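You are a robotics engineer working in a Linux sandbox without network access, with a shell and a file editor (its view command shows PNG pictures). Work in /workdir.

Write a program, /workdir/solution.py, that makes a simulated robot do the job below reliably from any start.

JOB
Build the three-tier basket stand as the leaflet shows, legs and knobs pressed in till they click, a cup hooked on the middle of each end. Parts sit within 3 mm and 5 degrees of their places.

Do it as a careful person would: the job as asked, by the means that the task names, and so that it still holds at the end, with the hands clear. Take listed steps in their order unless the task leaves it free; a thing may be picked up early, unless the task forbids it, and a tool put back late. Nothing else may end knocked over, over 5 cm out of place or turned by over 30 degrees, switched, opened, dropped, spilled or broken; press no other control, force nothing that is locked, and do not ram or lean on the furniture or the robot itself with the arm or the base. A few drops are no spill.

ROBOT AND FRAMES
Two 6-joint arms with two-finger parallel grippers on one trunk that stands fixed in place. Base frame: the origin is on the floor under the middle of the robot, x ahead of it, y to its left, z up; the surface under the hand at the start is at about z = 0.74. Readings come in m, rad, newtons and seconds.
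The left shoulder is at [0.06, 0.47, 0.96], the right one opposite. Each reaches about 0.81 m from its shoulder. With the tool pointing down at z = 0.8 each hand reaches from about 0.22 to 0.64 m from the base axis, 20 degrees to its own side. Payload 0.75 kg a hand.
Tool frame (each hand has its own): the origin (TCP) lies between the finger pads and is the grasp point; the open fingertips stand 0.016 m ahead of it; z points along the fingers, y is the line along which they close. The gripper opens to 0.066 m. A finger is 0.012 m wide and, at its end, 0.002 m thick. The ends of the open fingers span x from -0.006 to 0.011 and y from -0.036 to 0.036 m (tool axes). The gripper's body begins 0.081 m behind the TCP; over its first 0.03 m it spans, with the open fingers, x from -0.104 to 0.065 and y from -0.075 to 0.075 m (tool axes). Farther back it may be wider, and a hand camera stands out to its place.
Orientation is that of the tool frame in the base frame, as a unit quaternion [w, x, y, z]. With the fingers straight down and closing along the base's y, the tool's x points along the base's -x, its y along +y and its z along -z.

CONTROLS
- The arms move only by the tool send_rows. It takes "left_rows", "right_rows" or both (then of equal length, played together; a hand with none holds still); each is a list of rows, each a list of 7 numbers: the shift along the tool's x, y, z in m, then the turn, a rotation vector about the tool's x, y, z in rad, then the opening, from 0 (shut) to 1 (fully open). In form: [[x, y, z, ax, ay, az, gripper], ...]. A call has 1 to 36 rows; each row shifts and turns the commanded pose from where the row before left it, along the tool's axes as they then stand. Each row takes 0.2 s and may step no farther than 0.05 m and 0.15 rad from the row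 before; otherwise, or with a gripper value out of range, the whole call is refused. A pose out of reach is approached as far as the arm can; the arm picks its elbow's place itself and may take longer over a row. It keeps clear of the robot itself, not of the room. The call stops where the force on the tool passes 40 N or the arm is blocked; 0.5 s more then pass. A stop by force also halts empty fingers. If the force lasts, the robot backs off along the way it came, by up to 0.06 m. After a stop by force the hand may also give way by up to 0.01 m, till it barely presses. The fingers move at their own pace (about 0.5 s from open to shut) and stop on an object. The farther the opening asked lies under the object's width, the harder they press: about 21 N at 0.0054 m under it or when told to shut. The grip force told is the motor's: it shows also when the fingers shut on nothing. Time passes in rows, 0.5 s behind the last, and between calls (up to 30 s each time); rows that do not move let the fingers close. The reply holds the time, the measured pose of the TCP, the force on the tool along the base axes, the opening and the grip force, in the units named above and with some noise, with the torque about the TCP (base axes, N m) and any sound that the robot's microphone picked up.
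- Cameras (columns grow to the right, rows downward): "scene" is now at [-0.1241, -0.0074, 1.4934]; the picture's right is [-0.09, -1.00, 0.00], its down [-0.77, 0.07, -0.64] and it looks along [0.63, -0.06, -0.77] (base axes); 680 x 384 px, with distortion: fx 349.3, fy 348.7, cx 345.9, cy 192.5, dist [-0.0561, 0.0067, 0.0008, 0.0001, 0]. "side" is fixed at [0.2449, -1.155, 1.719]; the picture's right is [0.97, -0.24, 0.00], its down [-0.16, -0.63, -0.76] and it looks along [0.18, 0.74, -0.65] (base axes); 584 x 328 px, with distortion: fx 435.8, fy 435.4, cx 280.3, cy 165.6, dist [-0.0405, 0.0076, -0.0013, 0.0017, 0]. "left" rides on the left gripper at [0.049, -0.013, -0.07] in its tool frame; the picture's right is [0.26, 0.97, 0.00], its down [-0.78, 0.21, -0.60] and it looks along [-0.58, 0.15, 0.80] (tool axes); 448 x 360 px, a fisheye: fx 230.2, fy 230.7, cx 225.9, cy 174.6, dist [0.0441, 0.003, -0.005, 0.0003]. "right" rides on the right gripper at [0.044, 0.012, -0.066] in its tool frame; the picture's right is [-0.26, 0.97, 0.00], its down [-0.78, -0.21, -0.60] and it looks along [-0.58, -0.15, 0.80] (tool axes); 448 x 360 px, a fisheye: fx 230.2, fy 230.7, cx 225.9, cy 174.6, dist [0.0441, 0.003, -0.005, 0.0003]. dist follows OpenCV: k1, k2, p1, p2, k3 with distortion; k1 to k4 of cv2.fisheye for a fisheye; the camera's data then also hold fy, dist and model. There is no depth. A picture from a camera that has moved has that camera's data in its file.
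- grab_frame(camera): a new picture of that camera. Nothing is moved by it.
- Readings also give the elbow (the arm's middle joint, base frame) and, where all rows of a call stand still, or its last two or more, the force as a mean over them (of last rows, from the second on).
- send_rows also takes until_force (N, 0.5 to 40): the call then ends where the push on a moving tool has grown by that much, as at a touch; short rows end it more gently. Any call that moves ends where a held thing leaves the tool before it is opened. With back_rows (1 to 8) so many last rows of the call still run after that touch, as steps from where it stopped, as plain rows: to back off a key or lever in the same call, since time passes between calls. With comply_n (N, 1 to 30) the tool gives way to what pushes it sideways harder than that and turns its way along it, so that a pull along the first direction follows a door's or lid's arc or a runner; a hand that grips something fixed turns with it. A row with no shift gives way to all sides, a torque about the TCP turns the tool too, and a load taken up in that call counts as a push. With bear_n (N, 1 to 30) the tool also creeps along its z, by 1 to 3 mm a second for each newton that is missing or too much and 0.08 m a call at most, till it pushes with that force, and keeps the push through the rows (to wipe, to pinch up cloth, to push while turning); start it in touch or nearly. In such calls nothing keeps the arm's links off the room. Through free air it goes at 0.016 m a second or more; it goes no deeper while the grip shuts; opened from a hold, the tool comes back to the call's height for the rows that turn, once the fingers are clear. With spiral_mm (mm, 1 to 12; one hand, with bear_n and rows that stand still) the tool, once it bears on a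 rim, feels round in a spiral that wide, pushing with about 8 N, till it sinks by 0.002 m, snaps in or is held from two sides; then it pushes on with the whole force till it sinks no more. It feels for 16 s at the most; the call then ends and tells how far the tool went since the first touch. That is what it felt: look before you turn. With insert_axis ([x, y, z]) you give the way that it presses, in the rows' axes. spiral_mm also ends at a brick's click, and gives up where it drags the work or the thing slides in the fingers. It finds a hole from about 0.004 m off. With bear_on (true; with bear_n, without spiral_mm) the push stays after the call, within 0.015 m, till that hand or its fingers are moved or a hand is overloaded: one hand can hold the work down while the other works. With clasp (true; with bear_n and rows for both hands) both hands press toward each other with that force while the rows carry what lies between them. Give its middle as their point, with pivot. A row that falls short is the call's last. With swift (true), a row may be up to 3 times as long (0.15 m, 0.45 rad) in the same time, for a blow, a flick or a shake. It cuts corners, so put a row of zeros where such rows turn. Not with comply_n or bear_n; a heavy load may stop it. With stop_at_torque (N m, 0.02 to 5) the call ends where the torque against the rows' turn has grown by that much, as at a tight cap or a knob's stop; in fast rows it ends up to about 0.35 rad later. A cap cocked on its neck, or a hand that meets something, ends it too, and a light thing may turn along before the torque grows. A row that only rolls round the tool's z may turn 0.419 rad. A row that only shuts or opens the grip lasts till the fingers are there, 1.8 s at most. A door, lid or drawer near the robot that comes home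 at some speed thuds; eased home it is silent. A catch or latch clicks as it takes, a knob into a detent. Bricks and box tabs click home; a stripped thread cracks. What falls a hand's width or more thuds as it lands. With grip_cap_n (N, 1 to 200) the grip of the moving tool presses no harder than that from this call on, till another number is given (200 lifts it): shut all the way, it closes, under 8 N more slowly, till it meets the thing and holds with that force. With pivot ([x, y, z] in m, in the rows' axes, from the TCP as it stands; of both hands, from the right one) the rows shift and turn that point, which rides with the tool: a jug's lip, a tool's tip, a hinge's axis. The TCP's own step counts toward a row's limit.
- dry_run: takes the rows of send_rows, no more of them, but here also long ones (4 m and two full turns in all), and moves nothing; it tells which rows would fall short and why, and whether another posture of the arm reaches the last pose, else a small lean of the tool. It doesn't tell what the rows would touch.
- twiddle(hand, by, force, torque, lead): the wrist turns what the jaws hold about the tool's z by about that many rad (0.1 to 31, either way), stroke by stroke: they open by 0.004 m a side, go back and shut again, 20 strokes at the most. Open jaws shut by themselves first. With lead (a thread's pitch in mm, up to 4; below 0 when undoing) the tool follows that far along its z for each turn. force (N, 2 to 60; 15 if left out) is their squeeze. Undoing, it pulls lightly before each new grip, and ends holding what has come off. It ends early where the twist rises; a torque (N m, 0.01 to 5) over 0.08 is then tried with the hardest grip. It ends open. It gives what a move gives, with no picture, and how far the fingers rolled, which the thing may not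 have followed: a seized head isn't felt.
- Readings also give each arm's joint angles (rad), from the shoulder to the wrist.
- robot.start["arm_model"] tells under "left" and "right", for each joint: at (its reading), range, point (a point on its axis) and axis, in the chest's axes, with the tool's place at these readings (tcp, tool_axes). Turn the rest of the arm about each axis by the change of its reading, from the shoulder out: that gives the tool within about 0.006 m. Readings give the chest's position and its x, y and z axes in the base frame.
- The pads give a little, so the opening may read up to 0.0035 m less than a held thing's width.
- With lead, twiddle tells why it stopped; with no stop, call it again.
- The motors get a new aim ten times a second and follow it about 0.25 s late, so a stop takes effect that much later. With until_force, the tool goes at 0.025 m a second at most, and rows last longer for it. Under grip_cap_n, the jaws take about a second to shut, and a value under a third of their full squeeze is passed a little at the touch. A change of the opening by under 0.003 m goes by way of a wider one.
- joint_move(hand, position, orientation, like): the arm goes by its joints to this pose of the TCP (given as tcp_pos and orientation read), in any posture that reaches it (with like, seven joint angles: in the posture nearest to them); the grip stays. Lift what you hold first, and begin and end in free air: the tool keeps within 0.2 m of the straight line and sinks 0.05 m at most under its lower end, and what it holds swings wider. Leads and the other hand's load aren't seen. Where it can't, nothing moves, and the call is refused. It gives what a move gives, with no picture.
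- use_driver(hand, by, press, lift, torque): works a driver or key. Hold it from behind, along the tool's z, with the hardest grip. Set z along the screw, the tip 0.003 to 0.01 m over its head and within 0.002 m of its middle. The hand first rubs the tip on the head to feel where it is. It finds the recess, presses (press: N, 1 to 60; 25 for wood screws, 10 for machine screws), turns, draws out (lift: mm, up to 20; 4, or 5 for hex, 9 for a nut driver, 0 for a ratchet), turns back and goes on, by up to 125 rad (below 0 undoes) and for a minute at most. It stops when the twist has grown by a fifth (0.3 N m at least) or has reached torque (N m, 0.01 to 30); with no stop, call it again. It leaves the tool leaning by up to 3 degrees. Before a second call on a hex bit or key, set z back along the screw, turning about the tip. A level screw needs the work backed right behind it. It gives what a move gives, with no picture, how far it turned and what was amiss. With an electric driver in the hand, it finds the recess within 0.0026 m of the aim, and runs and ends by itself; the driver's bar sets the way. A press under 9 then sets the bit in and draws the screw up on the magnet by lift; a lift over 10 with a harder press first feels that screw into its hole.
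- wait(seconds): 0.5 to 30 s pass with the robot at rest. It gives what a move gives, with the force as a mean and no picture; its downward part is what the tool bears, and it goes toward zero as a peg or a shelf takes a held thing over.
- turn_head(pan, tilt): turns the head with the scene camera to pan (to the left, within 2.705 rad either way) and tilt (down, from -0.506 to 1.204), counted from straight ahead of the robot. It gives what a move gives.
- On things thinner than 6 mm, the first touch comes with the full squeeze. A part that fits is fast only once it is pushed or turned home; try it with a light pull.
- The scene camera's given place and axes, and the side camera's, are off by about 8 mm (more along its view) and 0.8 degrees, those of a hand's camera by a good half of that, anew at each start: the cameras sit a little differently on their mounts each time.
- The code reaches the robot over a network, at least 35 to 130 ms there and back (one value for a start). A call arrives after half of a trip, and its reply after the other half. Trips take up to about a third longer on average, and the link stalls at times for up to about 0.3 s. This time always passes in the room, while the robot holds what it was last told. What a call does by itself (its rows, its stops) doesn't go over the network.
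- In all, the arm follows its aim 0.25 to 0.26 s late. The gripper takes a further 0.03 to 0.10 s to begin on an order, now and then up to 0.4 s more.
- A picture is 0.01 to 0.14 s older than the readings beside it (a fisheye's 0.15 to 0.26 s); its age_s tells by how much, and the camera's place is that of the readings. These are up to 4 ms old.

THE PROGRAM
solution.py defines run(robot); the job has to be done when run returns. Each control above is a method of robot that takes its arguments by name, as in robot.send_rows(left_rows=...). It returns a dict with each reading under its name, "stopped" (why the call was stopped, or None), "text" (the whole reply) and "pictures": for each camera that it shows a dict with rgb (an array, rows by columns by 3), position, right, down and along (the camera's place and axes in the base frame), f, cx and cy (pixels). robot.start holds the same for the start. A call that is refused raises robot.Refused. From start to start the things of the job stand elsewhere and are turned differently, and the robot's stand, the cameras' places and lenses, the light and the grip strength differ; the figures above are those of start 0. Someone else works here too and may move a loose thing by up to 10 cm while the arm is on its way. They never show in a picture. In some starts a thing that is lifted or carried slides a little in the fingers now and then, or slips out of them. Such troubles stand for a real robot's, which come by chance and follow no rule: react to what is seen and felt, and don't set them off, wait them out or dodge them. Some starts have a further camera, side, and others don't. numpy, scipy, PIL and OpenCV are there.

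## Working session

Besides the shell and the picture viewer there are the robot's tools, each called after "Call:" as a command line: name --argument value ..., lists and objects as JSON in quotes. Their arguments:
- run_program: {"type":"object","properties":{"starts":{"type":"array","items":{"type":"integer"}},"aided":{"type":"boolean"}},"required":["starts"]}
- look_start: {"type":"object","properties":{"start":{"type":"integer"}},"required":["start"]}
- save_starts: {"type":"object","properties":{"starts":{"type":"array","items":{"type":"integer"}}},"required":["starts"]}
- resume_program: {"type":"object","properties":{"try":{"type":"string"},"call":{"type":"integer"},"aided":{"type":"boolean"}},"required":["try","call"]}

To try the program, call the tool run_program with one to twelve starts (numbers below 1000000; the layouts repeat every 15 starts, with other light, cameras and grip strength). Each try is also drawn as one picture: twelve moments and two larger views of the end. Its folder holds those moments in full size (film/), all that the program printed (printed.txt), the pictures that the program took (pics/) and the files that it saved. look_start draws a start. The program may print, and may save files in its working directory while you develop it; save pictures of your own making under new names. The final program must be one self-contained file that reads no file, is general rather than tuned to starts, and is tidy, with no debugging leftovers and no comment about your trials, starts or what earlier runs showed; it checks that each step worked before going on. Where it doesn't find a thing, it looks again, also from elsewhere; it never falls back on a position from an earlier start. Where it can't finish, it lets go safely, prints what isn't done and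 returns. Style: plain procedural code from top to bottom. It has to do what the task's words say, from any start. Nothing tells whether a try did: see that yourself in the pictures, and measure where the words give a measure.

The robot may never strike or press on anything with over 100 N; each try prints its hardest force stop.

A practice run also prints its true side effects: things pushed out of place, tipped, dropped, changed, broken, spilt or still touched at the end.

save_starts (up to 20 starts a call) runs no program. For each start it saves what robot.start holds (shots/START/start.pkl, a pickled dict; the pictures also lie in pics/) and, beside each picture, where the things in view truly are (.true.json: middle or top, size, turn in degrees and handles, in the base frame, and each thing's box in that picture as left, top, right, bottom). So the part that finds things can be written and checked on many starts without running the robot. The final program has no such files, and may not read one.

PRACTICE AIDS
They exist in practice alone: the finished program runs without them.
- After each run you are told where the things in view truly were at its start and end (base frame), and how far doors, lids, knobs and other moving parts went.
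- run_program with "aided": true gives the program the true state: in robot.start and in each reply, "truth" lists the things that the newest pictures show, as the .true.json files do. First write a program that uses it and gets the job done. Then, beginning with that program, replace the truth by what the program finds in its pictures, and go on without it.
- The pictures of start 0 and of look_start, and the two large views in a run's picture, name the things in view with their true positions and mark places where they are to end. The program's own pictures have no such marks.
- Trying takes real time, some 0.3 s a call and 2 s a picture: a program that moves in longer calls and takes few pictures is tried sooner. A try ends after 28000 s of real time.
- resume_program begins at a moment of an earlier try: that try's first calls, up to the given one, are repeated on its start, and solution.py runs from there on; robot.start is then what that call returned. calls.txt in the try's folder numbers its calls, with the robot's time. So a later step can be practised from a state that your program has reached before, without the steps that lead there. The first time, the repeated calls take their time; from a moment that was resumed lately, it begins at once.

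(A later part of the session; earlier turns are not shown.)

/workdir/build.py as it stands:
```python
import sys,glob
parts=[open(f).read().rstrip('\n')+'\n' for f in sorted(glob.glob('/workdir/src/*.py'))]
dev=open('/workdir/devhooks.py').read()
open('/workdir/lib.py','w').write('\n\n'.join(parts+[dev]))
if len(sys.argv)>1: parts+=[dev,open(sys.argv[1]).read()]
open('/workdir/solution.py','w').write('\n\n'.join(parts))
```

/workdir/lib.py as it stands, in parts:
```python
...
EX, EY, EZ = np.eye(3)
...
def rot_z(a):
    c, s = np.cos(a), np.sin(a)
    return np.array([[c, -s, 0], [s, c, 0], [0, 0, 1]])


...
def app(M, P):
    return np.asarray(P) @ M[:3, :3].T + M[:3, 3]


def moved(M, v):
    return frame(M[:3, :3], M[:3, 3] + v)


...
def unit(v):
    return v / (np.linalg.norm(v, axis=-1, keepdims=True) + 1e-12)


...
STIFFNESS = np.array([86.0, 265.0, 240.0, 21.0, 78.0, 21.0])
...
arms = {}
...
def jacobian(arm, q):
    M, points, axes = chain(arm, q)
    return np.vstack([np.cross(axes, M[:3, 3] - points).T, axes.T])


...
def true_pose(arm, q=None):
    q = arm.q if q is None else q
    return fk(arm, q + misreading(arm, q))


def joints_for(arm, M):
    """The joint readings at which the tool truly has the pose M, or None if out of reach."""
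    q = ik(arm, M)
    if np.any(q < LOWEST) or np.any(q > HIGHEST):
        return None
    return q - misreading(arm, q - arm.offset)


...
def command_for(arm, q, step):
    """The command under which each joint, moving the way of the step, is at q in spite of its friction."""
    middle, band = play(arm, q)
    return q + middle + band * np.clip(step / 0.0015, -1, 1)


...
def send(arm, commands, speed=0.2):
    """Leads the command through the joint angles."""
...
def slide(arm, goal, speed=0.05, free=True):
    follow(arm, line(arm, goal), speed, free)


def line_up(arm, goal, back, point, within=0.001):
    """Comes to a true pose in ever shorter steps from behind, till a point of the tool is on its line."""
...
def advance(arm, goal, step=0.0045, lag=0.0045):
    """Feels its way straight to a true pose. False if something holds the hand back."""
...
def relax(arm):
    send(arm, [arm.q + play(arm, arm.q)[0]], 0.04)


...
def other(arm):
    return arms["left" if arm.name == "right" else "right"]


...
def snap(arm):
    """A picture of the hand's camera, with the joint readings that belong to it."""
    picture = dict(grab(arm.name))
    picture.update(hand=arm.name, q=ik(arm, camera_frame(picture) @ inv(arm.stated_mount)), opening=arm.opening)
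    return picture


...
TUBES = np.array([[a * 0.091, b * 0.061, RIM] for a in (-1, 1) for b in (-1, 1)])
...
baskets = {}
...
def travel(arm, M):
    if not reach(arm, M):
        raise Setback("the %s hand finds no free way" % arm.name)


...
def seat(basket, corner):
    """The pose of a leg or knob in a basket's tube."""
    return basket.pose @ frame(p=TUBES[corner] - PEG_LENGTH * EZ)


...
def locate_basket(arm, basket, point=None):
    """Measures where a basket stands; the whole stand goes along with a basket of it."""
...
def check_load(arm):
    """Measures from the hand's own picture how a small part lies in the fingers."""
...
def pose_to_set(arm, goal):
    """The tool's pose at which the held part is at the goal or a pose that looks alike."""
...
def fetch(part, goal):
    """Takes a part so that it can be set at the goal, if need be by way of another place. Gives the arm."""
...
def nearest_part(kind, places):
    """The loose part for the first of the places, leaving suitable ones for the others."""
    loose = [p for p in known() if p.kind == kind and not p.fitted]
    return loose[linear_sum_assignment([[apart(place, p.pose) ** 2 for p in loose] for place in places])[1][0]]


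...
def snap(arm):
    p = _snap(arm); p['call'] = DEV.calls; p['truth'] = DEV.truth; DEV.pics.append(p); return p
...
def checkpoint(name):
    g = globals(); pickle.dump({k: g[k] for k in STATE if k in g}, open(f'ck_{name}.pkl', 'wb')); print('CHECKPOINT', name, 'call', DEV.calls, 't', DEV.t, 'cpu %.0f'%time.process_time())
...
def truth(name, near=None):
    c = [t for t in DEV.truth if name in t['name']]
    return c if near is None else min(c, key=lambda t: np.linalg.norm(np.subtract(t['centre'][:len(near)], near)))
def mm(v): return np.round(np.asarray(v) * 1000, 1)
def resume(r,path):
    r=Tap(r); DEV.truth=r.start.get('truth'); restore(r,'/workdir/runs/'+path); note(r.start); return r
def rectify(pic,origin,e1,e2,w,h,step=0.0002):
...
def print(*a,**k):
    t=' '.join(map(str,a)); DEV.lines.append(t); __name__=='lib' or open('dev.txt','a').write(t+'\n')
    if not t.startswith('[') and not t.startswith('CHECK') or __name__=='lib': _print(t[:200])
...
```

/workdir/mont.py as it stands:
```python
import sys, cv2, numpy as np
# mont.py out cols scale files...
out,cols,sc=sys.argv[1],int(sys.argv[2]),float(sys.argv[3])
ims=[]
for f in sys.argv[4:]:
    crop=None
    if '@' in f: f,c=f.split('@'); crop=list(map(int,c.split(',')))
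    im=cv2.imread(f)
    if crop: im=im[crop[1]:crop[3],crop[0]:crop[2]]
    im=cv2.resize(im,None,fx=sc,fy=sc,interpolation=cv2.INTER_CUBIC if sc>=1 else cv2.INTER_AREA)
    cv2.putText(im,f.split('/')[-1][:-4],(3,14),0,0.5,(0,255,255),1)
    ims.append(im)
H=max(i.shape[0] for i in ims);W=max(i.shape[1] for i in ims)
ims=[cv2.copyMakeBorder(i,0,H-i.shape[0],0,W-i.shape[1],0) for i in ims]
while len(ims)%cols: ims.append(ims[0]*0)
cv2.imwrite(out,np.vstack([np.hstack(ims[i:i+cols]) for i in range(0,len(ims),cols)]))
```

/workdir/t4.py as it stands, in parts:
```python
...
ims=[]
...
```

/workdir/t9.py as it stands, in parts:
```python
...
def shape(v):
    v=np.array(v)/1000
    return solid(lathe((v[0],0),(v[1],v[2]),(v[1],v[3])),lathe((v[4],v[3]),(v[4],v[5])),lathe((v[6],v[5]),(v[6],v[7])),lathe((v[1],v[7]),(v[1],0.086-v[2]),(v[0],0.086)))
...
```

```bash
cd /workdir && grep -v ease runs/029_start2/dev.txt | cut -c1-130 | head -75
```

```text
CHECKPOINT survey call 71 t 111.2 cpu 38
CHECKPOINT clear call 71 t 111.2 cpu 39
[71] plan leg at [ 573.7 -254.1  751.3] right cost 0.36 tilt 0.4
[74] relocate leg 0.80 [-0.4  0.6  0.3 -0.  -0.   0. ]
[75] lineup [1.  1.3 1.5] F[-0. -0.  1.]
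[76] lineup [0.4 0.1 0.9] F[1. 1. 1.]
[77] advance [-0.  -0.1  0.5] F[-0. -0. -0.]
[78] advance [-1.8 -0.2 -2. ] F[-1.  0.  1.]
[79] advance [-1.7 -0.4 -2.2] F[-4. -1.  2.]
[80] advance [ 2.1 -0.5  1.3] F[-2. -1.  2.]
[82] grip 14.4 [ 0.4 -0.5  0.3]
[84] load leg 0.70 [  0.4   0.3  -0.2 -11.    6.4   6.1] true [-8.7 -2.3 -1.1] tilt 1/0
[88] load leg 0.66 [ 0.8 -0.  -0.3 -0.4 14.1  1.1] true [-8.  -2.  -1.2] tilt 1/0
[89] lineup [0.6 0.1 1. ] F[ 1. -0.  2.]
[90] lineup [0.9 0.4 0.4] F[ 0. -0.  1.]
[91] lineup [-0.4 -1.1 -0.2] F[ 1. -1.  2.]
[92] lineup [ 0.7 -1.1 -0.7] F[-1. -0.  1.]
[93] lineup [-1.2 -1.  -0.4] F[ 1. -0. -1.]
[94] advance [ 0.9 -0.3  2. ] F[0. 0. 3.]
[95] advance [0.5 0.3 1.1] F[1. 0. 2.]
[96] advance [0.4 0.  0.4] F[1. 0. 3.]
[96] enter [0.4 0.2 2.4] F[0.7 0.4 3.3] set()
[97] send_rows HEARD snap STOPPED None
[97] press [0.6 0.1 1.5] F[0.2 0.1 7.3] {'snap'}
[101] done push-i [0.561, -0.201, 0.815] yaw -9 tilt 0 z [0.772, 0.858]
[101] plan leg at [573.   37.9 751.4] right cost 1.68 tilt 0.8
[103] relocate leg 0.73 [-1.8 -1.6  0.8  0.   0.  -0. ]
[104] lineup [-1.   2.2 -0.9] F[-6. -0.  1.]
[105] lineup [-0.3  1.9 -0.7] F[-6.  0.  1.]
[106] lineup [0.5 1.6 0.3] F[-4. -0.  1.]
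[107] lineup [-0.1  0.1  0.9] F[-4.  1.  1.]
[108] advance [-0.8 -1.4 -0.5] F[-6.  1.  1.]
[109] advance [ 0.2 -0.1  0.3] F[-7.  0.  0.]
[110] advance [ 0.1 -0.2  0.4] F[-8.  0.  0.]
[111] advance [ 0.6 -0.5 -0.7] F[-6. -1.  1.]
[112] grip 14.4 [-0.4  0.1  0.8]
[114] load leg 0.66 [ 0.8  0.3 -1.4 -5.  38.   5.5] true [-6.8 -1.3 -2.1] tilt 0/1
[118] load leg 0.57 [-0.2 -0.4  0.3  0.1 10.7  0.1] true [-6.9 -1.  -2. ] tilt 2/0
[120] lineup [-0.7  3.2  0.1] F[-5.  1.  2.]
[121] lineup [-1.1  1.3 -0.4] F[-5.  1.  2.]
[122] lineup [-0.7  0.3 -0.9] F[-6.  0.  0.]
[123] advance [ 0.9 -1.2  1.9] F[-3.  1.  3.]
[124] advance [ 1.2 -0.5  5.7] F[-3.  0.  4.]
[124] enter [ 1.2  0.8 11.9] F[-2.7 -1.9  3.8] set()
Again, since the leg missed its hole.
[129] load leg 0.62 [ 1.3  0.6 -1.2 -4.  36.5  4.3] true [-6.8 -2.2 -2.3] tilt 1/2
[132] lineup [-1.1 -2.6 -1.8] F[-4.  0.  0.]
[133] lineup [-1.5 -2.3 -1.6] F[-6. -1.  2.]
[134] lineup [-0.1 -1.2  0.4] F[-6. -0.  2.]
[135] lineup [ 1.5 -0.2  2. ] F[3. 0. 1.]
[136] lineup [-0.7  1.2 -1.6] F[-2. -0. -0.]
[137] advance [-0.1  0.4  2.7] F[-5.  1.  4.]
[138] advance [0.4 0.7 5.5] F[-7. -1.  6.]
[138] enter [-0.5  0.9 10.8] F[-4.7 -5.6  5.9] set()
Again, since the leg missed its hole.
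[143] load leg 0.59 [ 2.2 -0.6  1.6  1.7  7.7 -1.4] true [-7.2 -1.1 -2.5] tilt 3/0
[144] lineup [-0.2  2.3  0.3] F[1. 1. 0.]
[145] lineup [ 0.4  1.4 -0.1] F[1. 1. 2.]
[146] lineup [-0.8 -0.4 -1.9] F[-4. -1.  0.]
[147] advance [-0.2  0.8  2. ] F[-3.  0.  4.]
[148] advance [1.6 0.2 5.4] F[-7.  0.  6.]
[148] enter [ 1.3  1.4 11.2] F[-5.7 -4.5  6. ] set()
Again, since the leg missed its hole.
[153] load leg 0.55 [ 2.2  0.2 -2.7  2.6 64.9 -2.8] true [-6.9 -1.6 -2.5] tilt 1/3
[154] lineup [-1.  -0.1 -1.9] F[-4. -0.  1.]
[155] lineup [-0.4  0.2 -0.4] F[-6. -1.  1.]
[156] advance [ 0.2 -0.   1.4] F[-5.  0.  1.]
[157] advance [ 1.2 -0.1  5.2] F[-0.  0.  3.]
[157] enter [ 1.3  1.  14.2] F[-0.5  0.1  3.3] set()
Again, since the leg missed its hole.
[162] load leg 0.63 [  1.   -0.5   0.8   3.2 -16.   -3. ] true [-6.2 -1.9 -2.9] tilt 4/0
[163] lineup [0.9 3.2 1.9] F[ 5.  0. -2.]
[164] lineup [0.2 1.5 0.3] F[0. 1. 1.]
[165] lineup [-0.2  0.9 -0.7] F[-4. -1.  1.]
[166] advance [ 0.5 -0.1  2.3] F[-2.  0.  2.]
```

```bash
cd /workdir; cat > exp14.py <<'E'
def test(r):
    r=resume(r,'029_start2/ck_clear.pkl'); b=baskets['pink']; corner=max(range(4),key=lambda c:seat(b,c)[0,3]-seat(b,c)[1,3])
    part=nearest_part('leg',[seat(b,corner)]); arm=fetch(part,seat(b,corner)); obs=other(arm); ims=[]
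    locate_basket(arm,b,app(b.pose,TUBES[corner]*0.5)); place=seat(b,corner)
    travel(arm,moved(pose_to_set(arm,place),0.028*EZ)); check_load(arm); checkpoint('hover')
    out=unit((place[:3,3]-arm.shoulder)*[1,1,0]); A=np.array([out,np.cross(EZ,out),EZ])
    for d in [(0,0),(-1.5,0),(0,1.5),(0,-1.5),(1.5,0),(-3,0),(0,3),(0,-3),(3,0),(-2,2),(-2,-2),(2,2),(2,-2),(-4.5,0),(0,0)]:
        place=seat(b,corner); goal=moved(pose_to_set(arm,place),A.T@[*d,0]/1000); foot=arm.in_hand[:3,3]
        line_up(arm,moved(goal,0.015*EZ),EZ,foot,0.0007); e0=A@(app(true_pose(arm),foot)-place[:3,3])
        ok=advance(arm,moved(goal,0.005*EZ),0.003,0.0035); e1=A@(app(true_pose(arm),foot)-place[:3,3]); p=snap(arm)
        im=rectify(p,place[:3,3]+0.012*EZ,-A[1],A[0],0.016,0.016,0.00015); n=im.shape[0]//2; cv2.circle(im,(n,n),40,(0,255,0),1);cv2.circle(im,(n,n),63,(0,255,0),1); cv2.putText(im,'%s %s'%(d,ok),(30,20),0,0.5,(0,0,0),2); ims.append(im)
        slide(arm,moved(true_pose(arm),0.02*EZ)); old=b.pose; t=truth('leg',app(true_pose(arm),foot))
        if heard: print('heard',heard); break
        locate_basket(arm,b,app(b.pose,TUBES[corner]*0.5))
        print(d,ok,mm(e0),mm(e1),'basket',mm(A@(seat(b,corner)-place)[:3,3]),'tilt',t['tilt'])
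        travel(arm,moved(pose_to_set(arm,seat(b,corner)),0.028*EZ))
    while len(ims)%5: ims.append(ims[0]*0)
    cv2.imwrite('stalls.png',np.vstack([np.hstack(ims[i:i+5]) for i in range(0,len(ims),5)])[...,::-1])
E
python3 build.py exp14.py
```

```text
(no output)
```

Call:
resume_program --try "029_start2" --call 71 --aided true

```text
start 2: the program ran to its end; ended at 359 s after 185 calls; force stops 0; side effects: tr leg4 is still touched; picture: runs/030_start2/film.png
truly, at the start (base frame, m): yellow tier basket middle [0.373, 0.116, 0.766], turned 88.0 degrees; green tier basket middle [0.391, -0.454, 0.766], turned -175.0 degrees; hook-on cup middle [0.366, -0.257, 0.771], turned -36.0 degrees; hook-on cup middle [0.522, 0.359, 0.762], turned 54.0 degrees; push-in leg middle [0.565, 0.035, 0.793], turned -90.0 degrees; push-in leg middle [0.565, 0.082, 0.793], turned -90.0 degrees; push-in leg middle [0.565, 0.129, 0.793], turned -90.0 degrees; push-in leg middle [0.565, 0.176, 0.793], turned -90.0 degrees; push-in leg middle [0.565, -0.255, 0.793], turned -90.0 degrees; push-in leg middle [0.565, -0.302, 0.793], turned -90.0 degrees; push-in leg middle [0.565, -0.349, 0.793], turned -90.0 degrees; push-in leg middle [0.565, -0.396, 0.793], turned -90.0 degrees; corner knob middle [0.304, -0.229, 0.755], turned 17.0 degrees; corner knob middle [0.604, -0.243, 0.764], turned 10.0 degrees; corner knob middle [0.389, -0.163, 0.764], turned -36.0 degrees; corner knob middle [0.481, 0.044, 0.764], turned -155.0 degrees
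truly, at the end (base frame, m): yellow tier basket middle [0.373, 0.116, 0.766], turned 88.0 degrees; green tier basket middle [0.391, -0.454, 0.766], turned -175.0 degrees; hook-on cup middle [0.366, -0.257, 0.771], turned -36.0 degrees; hook-on cup middle [0.522, 0.359, 0.762], turned 54.0 degrees; push-in leg middle [0.565, 0.035, 0.793], turned -90.0 degrees; push-in leg middle [0.565, 0.082, 0.793], turned -90.0 degrees; push-in leg middle [0.565, 0.129, 0.793], turned -90.0 degrees; push-in leg middle [0.565, 0.176, 0.793], turned -90.0 degrees; push-in leg middle [0.561, -0.201, 0.842], turned -4.0 degrees; push-in leg middle [0.565, -0.302, 0.793], turned -90.0 degrees; push-in leg middle [0.565, -0.349, 0.793], turned -90.0 degrees; push-in leg middle [0.565, -0.396, 0.793], turned -90.0 degrees; corner knob middle [0.304, -0.229, 0.755], turned 17.0 degrees; corner knob middle [0.604, -0.243, 0.764], turned 11.0 degrees; corner knob middle [0.389, -0.163, 0.764], turned -36.0 degrees; corner knob middle [0.481, 0.044, 0.764], turned -155.0 degrees
(0, 0) True [ 0.2 -0.4 16.3] [-0.4 -0.3  5.1] basket [ 0.5 -0.1 -0.2] tilt 2
(-1.5, 0) True [-1.5  0.4 17.3] [-0.6  0.7  6.1] basket [-0.7  0.8  0. ] tilt 2
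(0, 1.5) False [-0.1  1.8 15.7] [ 1.4  0.2 10.5] basket [ 1.1 -0.  -0.1] tilt 1
(0, -1.5) True [ 0.2 -2.  16.3] [ 0.7 -1.6  6. ] basket [-0.2 -1.  -0. ] tilt 1
(1.5, 0) False [ 2.  -0.1 15.4] [ 2.3 -0.5 11.1] basket [ 0.8 -0.3  0. ] tilt 0
(-3, 0) True [-3.4  0.4 15.8] [-2.  -0.2  5.9] basket [-3.3 -0.7  0.1] tilt 0
(0, 3) False [ 0.4  3.  17.4] [ 1.8  1.8 12. ] basket [ 0.4  0.2 -0.1] tilt 0
(0, -3) True [ 0.1 -3.4 16.5] [ 1.4 -2.1  5.9] basket [ 0.4 -1.2  0.1] tilt 1
(3, 0) False [ 2.5 -0.2 13.4] [ 4.1 -0.2 13.3] basket [ 0.4 -0.1 -0. ] tilt 1
(-2, 2) False [-1.9  2.1 15.5] [-0.2 -0.2 11.3] basket [-1.3  0.1 -0.1] tilt 0
(-2, -2) False [-1.4 -1.1 13.7] [-0.8 -0.8 11.7] basket [-0.8 -0.5  0.2] tilt 1
(2, 2) False [ 1.5  1.5 15.1] [ 1.7  0.2 11.5] basket [1.1 0.3 0. ] tilt 0
(2, -2) False [ 3.6 -2.3 15.2] [ 3.9 -2.6 13.8] basket [0.9 0.  0. ] tilt 1
(-4.5, 0) False [-5.   0.3 16.9] [-1.6  0.2 12.7] basket [-0.7 -0.1 -0. ] tilt 1
(0, 0) True [-0.5  0.5 15.6] [0.8 0.2 5.6] basket [0.2 0.5 0.3] tilt 0
```

View /workdir/runs/030_start2/stalls.png

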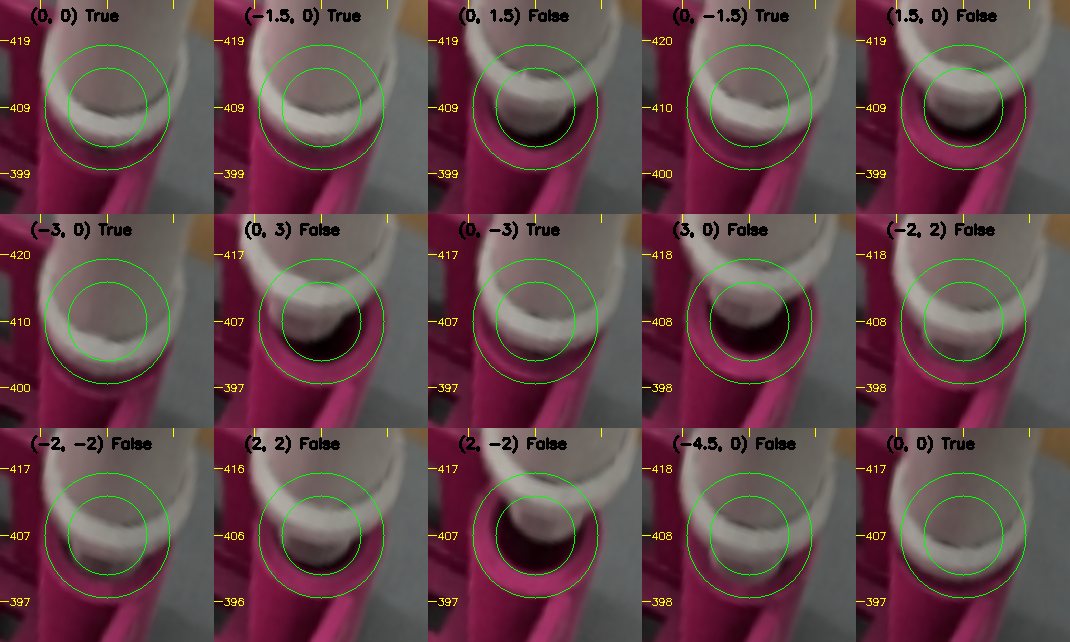

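```bash
cd /workdir && grep CHECK runs/030_start2/dev.txt; cat > exp14.py <<'E'
def bearing(arm,q,force): return -jacobian(arm,q)[2]*force/STIFFNESS
def circle(arm,M,radius,force,speed):
    inward=unit((arm.shoulder-M[:3,3])*[1,1,0])
    path=[arm.q]+[joints_for(arm,moved(M,rr*rot_z(a)@inward)) for a,rr in [(k*np.pi/3,radius) for k in range(7)]+[(0,0)]]
    send(arm,[command_for(arm,b,b-a)+bearing(arm,b,force) for a,b in zip(path,path[1:])],speed)
def test(r):
    r=resume(r,'030_start2/ck_hover.pkl'); b=baskets['pink']; corner=max(range(4),key=lambda c:seat(b,c)[0,3]-seat(b,c)[1,3]); arm=arms['right']; place=seat(b,corner)
    out=unit((place[:3,3]-arm.shoulder)*[1,1,0]); A=np.array([out,np.cross(EZ,out),EZ])
    for d in [(1.5,0),(0,2),(2,2),(3,0),(0,3.5),(2,-2),(-2,2),(-4.5,0),(4,0),(-3,-3),(3,3),(0,-4),(2,1),(2,-1)]:
        place=seat(b,corner); goal=moved(pose_to_set(arm,place),A.T@[*d,0]/1000); foot=arm.in_hand[:3,3]; E=lambda:mm(A@(app(true_pose(arm),foot)-place[:3,3]))
        line_up(arm,moved(goal,0.015*EZ),EZ,foot,0.0007)
        ok=advance(arm,moved(goal,0.005*EZ),0.003,0.0035); txt='%s'%E()
        for k in range(2):
            if not ok:
                circle(arm,moved(goal,(true_pose(arm)-goal)[2,3]*EZ),0.002+0.001*k,3,0.03); txt+=' c%s'%E()
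                ok=advance(arm,moved(goal,0.004*EZ),0.003,0.003); txt+=' a%s'%E()
        relax(arm); slide(arm,moved(true_pose(arm),0.02*EZ))
        if heard: print('heard',heard,txt); break
        locate_basket(arm,b,app(b.pose,TUBES[corner]*0.5)); t=truth('leg',app(true_pose(arm),foot))
        print(d,ok,txt,'b',mm(A@(seat(b,corner)-place)[:3,3])[:2],'t',t['tilt'])
        travel(arm,moved(pose_to_set(arm,seat(b,corner)),0.028*EZ))
E
python3 build.py exp14.py
```

```text
CHECKPOINT hover call 16 t 135.7 cpu 2
```

Call:
resume_program --try "030_start2" --call 87 --aided true

```text
start 2: the program ran to its end; ended at 325 s after 126 calls; force stops 0; side effects: tr leg4 is still touched; picture: runs/031_start2/film.png
truly, at the start (base frame, m): yellow tier basket middle [0.373, 0.116, 0.766], turned 88.0 degrees; green tier basket middle [0.391, -0.454, 0.766], turned -175.0 degrees; hook-on cup middle [0.366, -0.257, 0.771], turned -36.0 degrees; hook-on cup middle [0.522, 0.359, 0.762], turned 54.0 degrees; push-in leg middle [0.565, 0.035, 0.793], turned -90.0 degrees; push-in leg middle [0.565, 0.082, 0.793], turned -90.0 degrees; push-in leg middle [0.565, 0.129, 0.793], turned -90.0 degrees; push-in leg middle [0.565, 0.176, 0.793], turned -90.0 degrees; push-in leg middle [0.565, -0.255, 0.793], turned -90.0 degrees; push-in leg middle [0.565, -0.302, 0.793], turned -90.0 degrees; push-in leg middle [0.565, -0.349, 0.793], turned -90.0 degrees; push-in leg middle [0.565, -0.396, 0.793], turned -90.0 degrees; corner knob middle [0.304, -0.229, 0.755], turned 17.0 degrees; corner knob middle [0.604, -0.243, 0.764], turned 10.0 degrees; corner knob middle [0.389, -0.163, 0.764], turned -36.0 degrees; corner knob middle [0.481, 0.044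, 0.764], turned -155.0 degrees
truly, at the end (base frame, m): yellow tier basket middle [0.373, 0.116, 0.766], turned 88.0 degrees; green tier basket middle [0.391, -0.454, 0.766], turned -175.0 degrees; hook-on cup middle [0.366, -0.257, 0.771], turned -36.0 degrees; hook-on cup middle [0.522, 0.359, 0.762], turned 54.0 degrees; push-in leg middle [0.565, 0.035, 0.793], turned -90.0 degrees; push-in leg middle [0.565, 0.082, 0.793], turned -90.0 degrees; push-in leg middle [0.565, 0.129, 0.793], turned -90.0 degrees; push-in leg middle [0.565, 0.176, 0.793], turned -90.0 degrees; push-in leg middle [0.555, -0.198, 0.826], turned -7.0 degrees; push-in leg middle [0.565, -0.302, 0.793], turned -90.0 degrees; push-in leg middle [0.565, -0.349, 0.793], turned -90.0 degrees; push-in leg middle [0.565, -0.396, 0.793], turned -90.0 degrees; corner knob middle [0.304, -0.229, 0.755], turned 17.0 degrees; corner knob middle [0.604, -0.243, 0.764], turned 11.0 degrees; corner knob middle [0.389, -0.163, 0.764], turned -36.0 degrees; corner knob middle [0.481, 0.044, 0.764], turned -155.0 degrees
(1.5, 0) True [ 2.6 -1.3  9.7] c[-1.3  0.6  4.2] a[1.4 0.5 3.8] b [2.7 0.5] t 14
(0, 2) True [0.8 0.4 9.6] c[-4.2  0.7  2.9] a[1.4 0.5 4.8] b [1.4 1.2] t 15
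(2, 2) True [ 3.1  2.4 12.9] c[-2.2  1.4  6.5] a[2.1 1.8 4.4] b [0.7 2.3] t 15
(3, 0) True [ 4.5 -0.9 12.3] c[-0.  -0.3  6.7] a[ 3.4 -0.1  4.5] b [4.1 0.6] t 15
(0, 3.5) False [ 2.7  3.7 11.9] c[-0.5  3.6 12. ] a[ 2.6  3.7 11.9] c[-0.4  3.8 11.8] a[ 2.9  3.8 11.9] b [0.1 0. ] t 15
(2, -2) True [ 3.2 -1.9 11.5] c[-2.2 -2.   5.6] a[ 2.6 -1.8  4.4] b [ 0.2 -0.8] t 16
(-2, 2) True [-2.1 -0.3  3.9] b [-5.4  0.3] t 16
(-4.5, 0) True [-2.2  0.1 11.1] c[-4.5  0.  10.7] a[-4.3 -0.7  3.2] b [-5.1  0.5] t 15
heard {'snap'} [ 6.3 -0.5 13.4] c[-2.4 -0.2  2.9] a[ 1.5 -0.3  2.5]
```

```bash
cd /workdir; ls runs/031_start2/pics | grep png | tr '\n' ' '; cd runs/031_start2; python3 ../../mont.py ../../tmp/a.png 3 1.0 $(ls pics/*right.png | tail -9 | sed -n '1p;2p;9p') $(ls film/*.png | sed -n '5p;8p;12p' | sed 's/$/@200,40,560,330/'); head -20 dev.txt | cut -c1-120
```

```text
109_right.png 123_right.png 140_right.png 157_right.png 172_right.png 192_right.png 207_right.png 220_right.png 236_right.png [1] lineup [ 0.2 -0.7  0.2] F[-0.  0.  1.]
[2] lineup [-0.3 -0.6 -0.8] F[ 0. -0.  0.]
[3] advance [ 0.3 -0.1  0.1] F[-0.  1.  2.]
[4] advance [ 0.  -0.2  0.7] F[ 0. -1.  1.]
[5] advance [ 0.2 -0.4  2.8] F[-2. -0.  4.]
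[6] advance [ 0.8 -1.1  4.7] F[-5. -2.  6.]
[8] advance [-0.1  0.2 -0.2] F[-3.  0.  1.]
(1.5, 0) True [ 2.6 -1.3  9.7] c[-1.3  0.6  4.2] a[1.4 0.5 3.8] b [2.7 0.5] t 14
[14] lineup [ 0.5 -0.6  1.2] F[ 1. -0.  1.]
[15] lineup [0.4 0.1 0.8] F[ 1. -0.  1.]
[16] advance [0.3 0.  0.6] F[ 1. -0.  1.]
[17] advance [ 0.5 -0.1 -0.2] F[-0. -1.  2.]
[18] advance [ 0.1 -1.   0.8] F[-0. -1.  3.]
[19] advance [-0.1 -1.6  2.4] F[-3. -2.  5.]
[20] advance [ 0.6 -1.4  4.6] F[-4. -1.  7.]
[22] advance [-0.6 -0.6 -1.5] F[-6.  0.  0.]
[23] advance [ 1.  -1.3  0.8] F[ 4.  0. -2.]
(0, 2) True [0.8 0.4 9.6] c[-4.2  0.7  2.9] a[1.4 0.5 4.8] b [1.4 1.2] t 15
[29] lineup [ 0.9 -0.1  2.1] F[-2.  0.  1.]
[30] lineup [ 0.1  0.8 -0.2] F[-3.  1.  1.]
```

View /workdir/tmp/a.png

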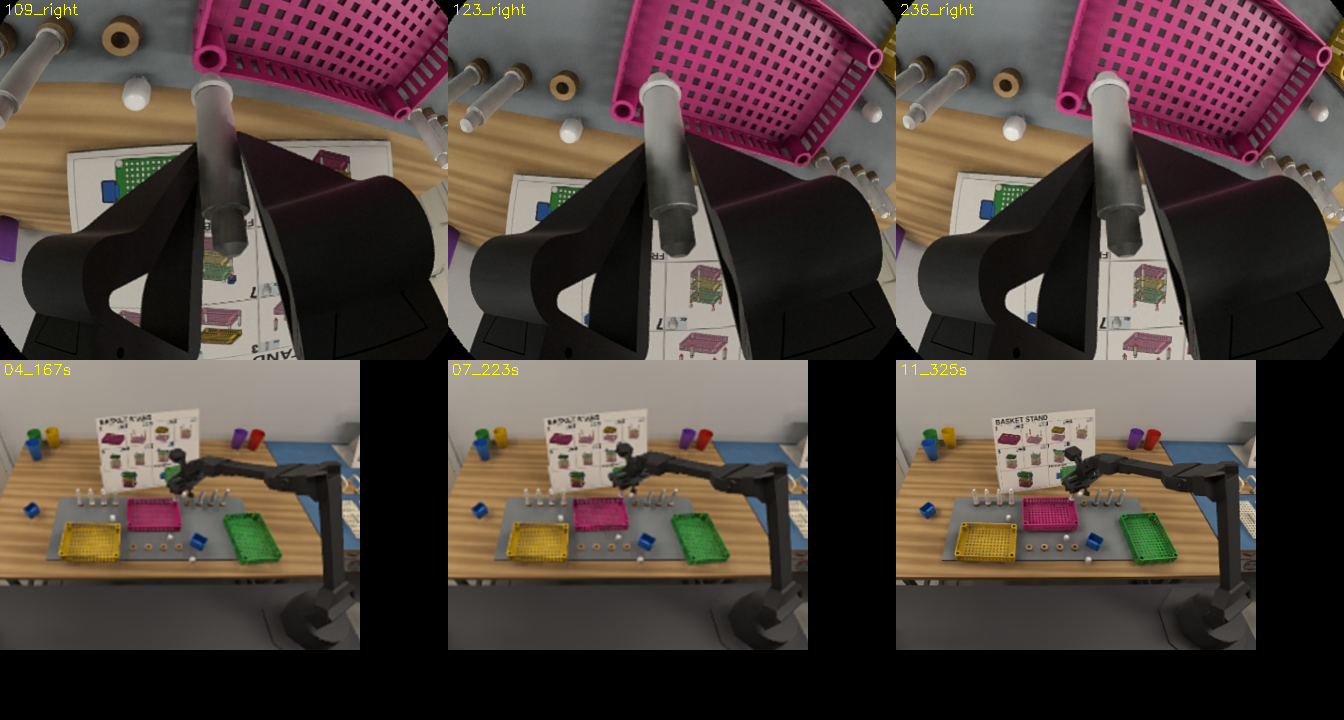

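```bash
cd /workdir; awk '/CHECKPOINT legs1/,/CHECKPOINT yellow/' runs/029_start0/dev.txt | grep -v lineup | cut -c1-110 | head -48; awk '/CHECKPOINT legs2/,/CHECKPOINT green/' runs/029_start3/dev.txt | grep "held\|close\|plan\|grip" | cut -c1-110; awk '/CHECKPOINT green/,0' runs/029_start3/dev.txt | grep -v "lineup\|advance\|HEARD snap" | cut -c1-150
```

```text
CHECKPOINT legs1 call 226 t 366.0 cpu 50
[226] plan yellow basket at [400.2 242.1 747.7] left cost 1.39 tilt 0.6
[231] close [ 0.3  0.5  0.8 -0.   0.   4.3] [69, 0, 0]
[235] advance [-0.1  0.8 -0.8] F[ 0. -0.  1.]
[236] advance [-0.1  0.2  0.7] F[ 0. -0.  2.]
[237] advance [-0.4  0.4 -0.1] F[-2.  1.  2.]
[238] advance [-0.1  0.8  0.1] F[-1. -0.  1.]
[239] grip 2.2 [-0.7  0.4  0.6]
[246] held [ 0.6  1.5 -0.8 -4.6  6.5  0.2] [109, 1, 13]
[249] advance [-0.5  0.3 -1. ] F[3. 1. 0.]
[250] advance [0.4 0.3 4.7] F[-7. -0. -1.]
[251] held [ 0.6  0.9 16.5  2.1 -8.5 -1.6] [114, 0, 15]
Again, since the yellow basket missed a leg.
[258] held [-0.7  0.7  0.8  0.9  4.   0.5] [111, 1, 11]
[261] advance [ 0.5 -0.2  0.7] F[1. 0. 2.]
[262] advance [0.8 0.1 1.5] F[1. 1. 0.]
[263] advance [-0.4  2.2  2.1] F[-3.  2.  4.]
[264] advance [-0.1  2.5  6.1] F[-2. -0.  7.]
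[265] held [-0.5  0.3  8.2  0.5 -7.  -4.1] [108, 0, 15]
Again, since the yellow basket missed a leg.
[272] held [  0.7  -1.6  -1.9 -12.6  -4.   -2.8] [111, 1, 11]
[275] advance [-0.9  0.3 -1. ] F[-1.  1.  1.]
[276] advance [-0.3  0.9 -2. ] F[-7.  1.  0.]
[277] advance [-0.4  0.4  2.4] F[ 5. -1. -1.]
[278] advance [0.1 1.4 5.5] F[-2.  0.  7.]
[279] held [-0.6  1.1  8.3  2.1 -5.2 -4.4] [109, 0, 15]
Again, since the yellow basket missed a leg.
[286] held [ 0.2  0.4 -0.9 -9.3  0.9  3.2] [109, 1, 10]
[292] advance [1.7 0.6 5.6] F[1. 1. 1.]
[293] held [  2.4   1.7  18.4  10.9 -11.1  -1.2] [114, 0, 14]
Again, since the yellow basket missed a leg.
[300] held [-0.2 -0.1 -1.  -0.2  4.1 -0.3] [111, 1, 12]
[303] advance [ 0.2  0.4 -0.6] F[-0. -0.  0.]
[304] advance [0.5 0.5 1.4] F[2. 0. 1.]
[305] advance [-0.1  0.8  1.5] F[-0. -0.  1.]
[306] advance [ 0.5  1.  -0.3] F[ 1. -1.  1.]
[307] advance [0.  1.  0.2] F[1. 0. 1.]
[308] held [-0.3  0.4 -0.6 -0.3 -4.4 -3.3] [109, 0, 16]
[313] held [-0.4  0.5 -1.1  2.2 -8.   0.7] [108, 1, 9]
CHECKPOINT yellow call 313 t 513.8 cpu 60
[484] plan green basket at [ 410.8 -354.1  748.4] right cost 0.48 tilt 0.4
[489] close [ 0.   0.6 -0.   0.   0.   1.6] [106, 0, 13]
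[498] grip 2.1 [-1.6 -0.1  0.6]
[505] held [ 0.3  0.6 -0.5 -3.  -1.9 -4.5] [82, 2, 12]
[511] held [ 0.1  2.5 17.   7.2  1.3 -5.7] [89, 1, 11]
[523] held [-0.7 -0.   0.4 -0.4  0.5 -0.1] [84, 2, 13]
[534] held [ 0.1  1.1  1.7  5.3 -2.7 -5.6] [90, 1, 6]
[539] held [ 1.   1.3  2.3  4.3 -4.8 -6.8] [89, 2, 17]
CHECKPOINT green call 539 t 864.2 cpu 71
[539] plan knob at [300.5 117.1 741.1] left cost 1.73 tilt 0.8
[543] relocate knob 0.14 [  1.7 -12.6   0.   -0.    0.   -0. ]
Again, since the knob isn't where it was.
[572] plan knob at [331.3  65.9 749.3] left cost 1.07 tilt 0.8
[575] relocate knob 0.55 [ 0.3 -1.3  0.1  0.   0.  -0. ]
[582] grip 18.2 [ 0.9 -0.9  0.4]
[584] load knob 0.47 [-1.2  0.3 -1.5  0.3  3.7 -0.2] true [-1.   1.6 -0.9] tilt 0/0
[588] load knob 0.45 [ 0.3  0.1  0.2  0.2  3.4 -0.2] true [-2.5  0.2 -0.1] tilt 0/0
[595] enter [-0.9  0.7  1.2] F[ 7.5 -7.4  0.9] set()
[596] press [-0.6  1.   0.1] F[ 3.7 -2.9  4.4] {'snap'}
[600] done corner [0.592, 0.027, 0.978] yaw -65 tilt 0 z [0.963, 0.993]
[600] plan knob at [ 495.8 -279.8  748.4] right cost 0.63 tilt 0.4
[604] relocate knob 0.69 [ 0.1  0.7  0.4 -0.   0.   0. ]
[611] grip 18.2 [0.6 0.4 0.8]
[613] load knob 0.55 [-0.1  0.1 -1.2 -0.9  4.4  0.4] true [-0.5  1.  -0.2] tilt 0/0
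[617] load knob 0.43 [ 0.2 -0.2  0.8 -0.9 -2.3  0.4] true [-1.2  0.6  0.1] tilt 1/0
[622] enter [0.2 0.  2.6] F[6.  4.6 0.7] set()
[623] press [-0.7 -0.6  1. ] F[-0.9 -1.7  1.8] {'snap'}
[627] done corner [0.568, -0.153, 0.978] yaw 159 tilt 0 z [0.963, 0.993]
[627] plan knob at [299.7 166.1 740.9] left cost 1.24 tilt 0.5
[630] relocate knob 0.65 [-0.8 -1.4  0.2 -0.   0.  -0. ]
[639] grip 18.2 [ 0.4 -1.4  0.1]
[641] load knob 0.44 [-0.5  0.2 -0.6 -0.6 -0.6  0.3] true [-0.2  1.2 -2.1] tilt 1/0
[645] load knob 0.47 [ 0.4  0.4  0.7  0.1  4.7 -0.1] true [-1.5  0.4 -0.8] tilt 0/0
[651] enter [-0.6 -0.5  2. ] F[ 5.5 -6.2  2.5] set()
[652] press [-1.4 -0.1  0.9] F[ 2.2 -1.9  2.8] {'snap'}
[656] done corner [0.472, 0.043, 0.978] yaw 69 tilt 0 z [0.963, 0.993]
[656] plan knob at [272.3  73.  730.2] right cost 1.45 tilt 0.2
[659] relocate knob 0.65 [ 0.9  2.8  0.3 -0.   0.   0. ]
[666] grip 19.9 [-1.5 -0.2  0.5]
[668] load knob 0.49 [ 0.4 -1.3  1.1  0.1 -0.2  0.1] true [-0.3  2.2  6.2] tilt 90/0
[672] load knob 0.38 [-0.   1.1 -1.6  0.2  0.5  0. ] true [-1.   2.2  3.9] tilt 91/0
[678] enter [-0.1  0.1  3.3] F[-0.5 -0.6  1.8] set()
[679] press [-0.2 -0.1  3. ] F[3.6 1.9 4.6] set()
[680] press [-0.4 -0.6  2.7] F[0.7 2.7 8.1] set()
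[681] press [-0.2 -1.   2.4] F[ 2.4  2.3 12. ] set()
[685] done corner [0.448, -0.134, 0.983] yaw 0 tilt 88 z [0.969, 0.997]
CHECKPOINT knobs call 685 t 1105.3 cpu 85
[685] plan cup at [675.4 350.3 740.8] NONE
[689] relocate cup 0.81 [ -1.3  -0.4  -0.2  -1.7 -19.3   2.7]
[697] grip 41.6 [-1.4 -1.2  1. ]
[699] load cup 0.74 [ -2.2   0.3   1.6  -1.2 -53.2  -8.1] true [-0.7 -0.3 -0.1] tilt 0/1
[708] plan cup at [542.7 394.6 739.4] left cost 1.10 tilt 0.6
[710] relocate cup 0.82 [ -0.3  -0.9  -0.6  -8.6  10.2 -22.3]
[717] grip 41.6 [-0.3  0.9  0.8]
[719] load cup 0.74 [ 0.   0.2 -1.5 -0.7 12.9 -5.9] true [-1.1  1.5  0. ] tilt 1/0
[723] load cup 0.78 [ 0.3 -0.1 -0.2  4.3 -9.3 -9.8] true [-2.3  0.9 -0. ] tilt 0/1
[728] enter [ 1.6  0.3 17.9] F[-4.6  6.5 -1.4] set()
[731] enter [ 1.2 -0.9  9.4] F[ 4.6 -5.3  1.7] set()
[733] enter [0.5 0.3 2.9] F[ 6.1 -5.5  1.8] set()
[737] done hook-o [0.536, 0.058, 0.955] yaw 82 tilt 1 z [0.932, 0.978]
[739] hung [92, 0, 13] 0.82 [  0.3   2.1   0.7  20.9 -22.   15.2] true [-115.    -1.    -7.     0.     0.  3141.6]
[741] hung [97, 0, 21] 0.78 [ -0.4   3.5   0.8  11.2 -16.4  17.2] true [-115.    -1.    -7.     0.     0.  3141.6]
[741] plan cup at [ 618.2 -462.4  738. ] right cost 0.60 tilt 0.2
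[745] relocate cup 0.83 [ -0.4   0.8   0.9  14.5 -28.3 -15.7]
[752] grip 41.6 [ 0.4 -0.8 -0.1]
[754] load cup 0.79 [-0.4  0.7 -1.3 -6.4 -4.8 -5.3] true [-0.1  0.4  0.4] tilt 0/3
[770] load cup 0.78 [  0.   -0.2   2.5 -17.8 -59.9   9.7] true [-2.   0.8  0.6] tilt 2/3
[774] enter [ 0.8 -0.7 16.7] F[-5.5 -4.7 -2.7] set()
[777] enter [ 1.9 -0.   6.2] F[ 3.  -0.6  1.5] set()
[779] enter [0.2 0.6 1.5] F[5.5 3.2 1.6] set()
[783] done hook-o [0.505, -0.169, 0.955] yaw -98 tilt 1 z [0.932, 0.978]
[785] hung [103, 0, 11] 0.80 [  0.1  -0.    0.8 -20.6 -18.3 -14.3] true [115.1   0.   -7.    0.    0.    0. ]
[787] hung [50, 0, 6] 0.78 [  3.1  -2.6  -0.4 -13.  -38.3   0.3] true [115.1   0.   -7.    0.    0.    0. ]
CHECKPOINT cups call 787 t 1268.6 cpu 92
CHECKPOINT end call 788 t 1272.0 cpu 92
```

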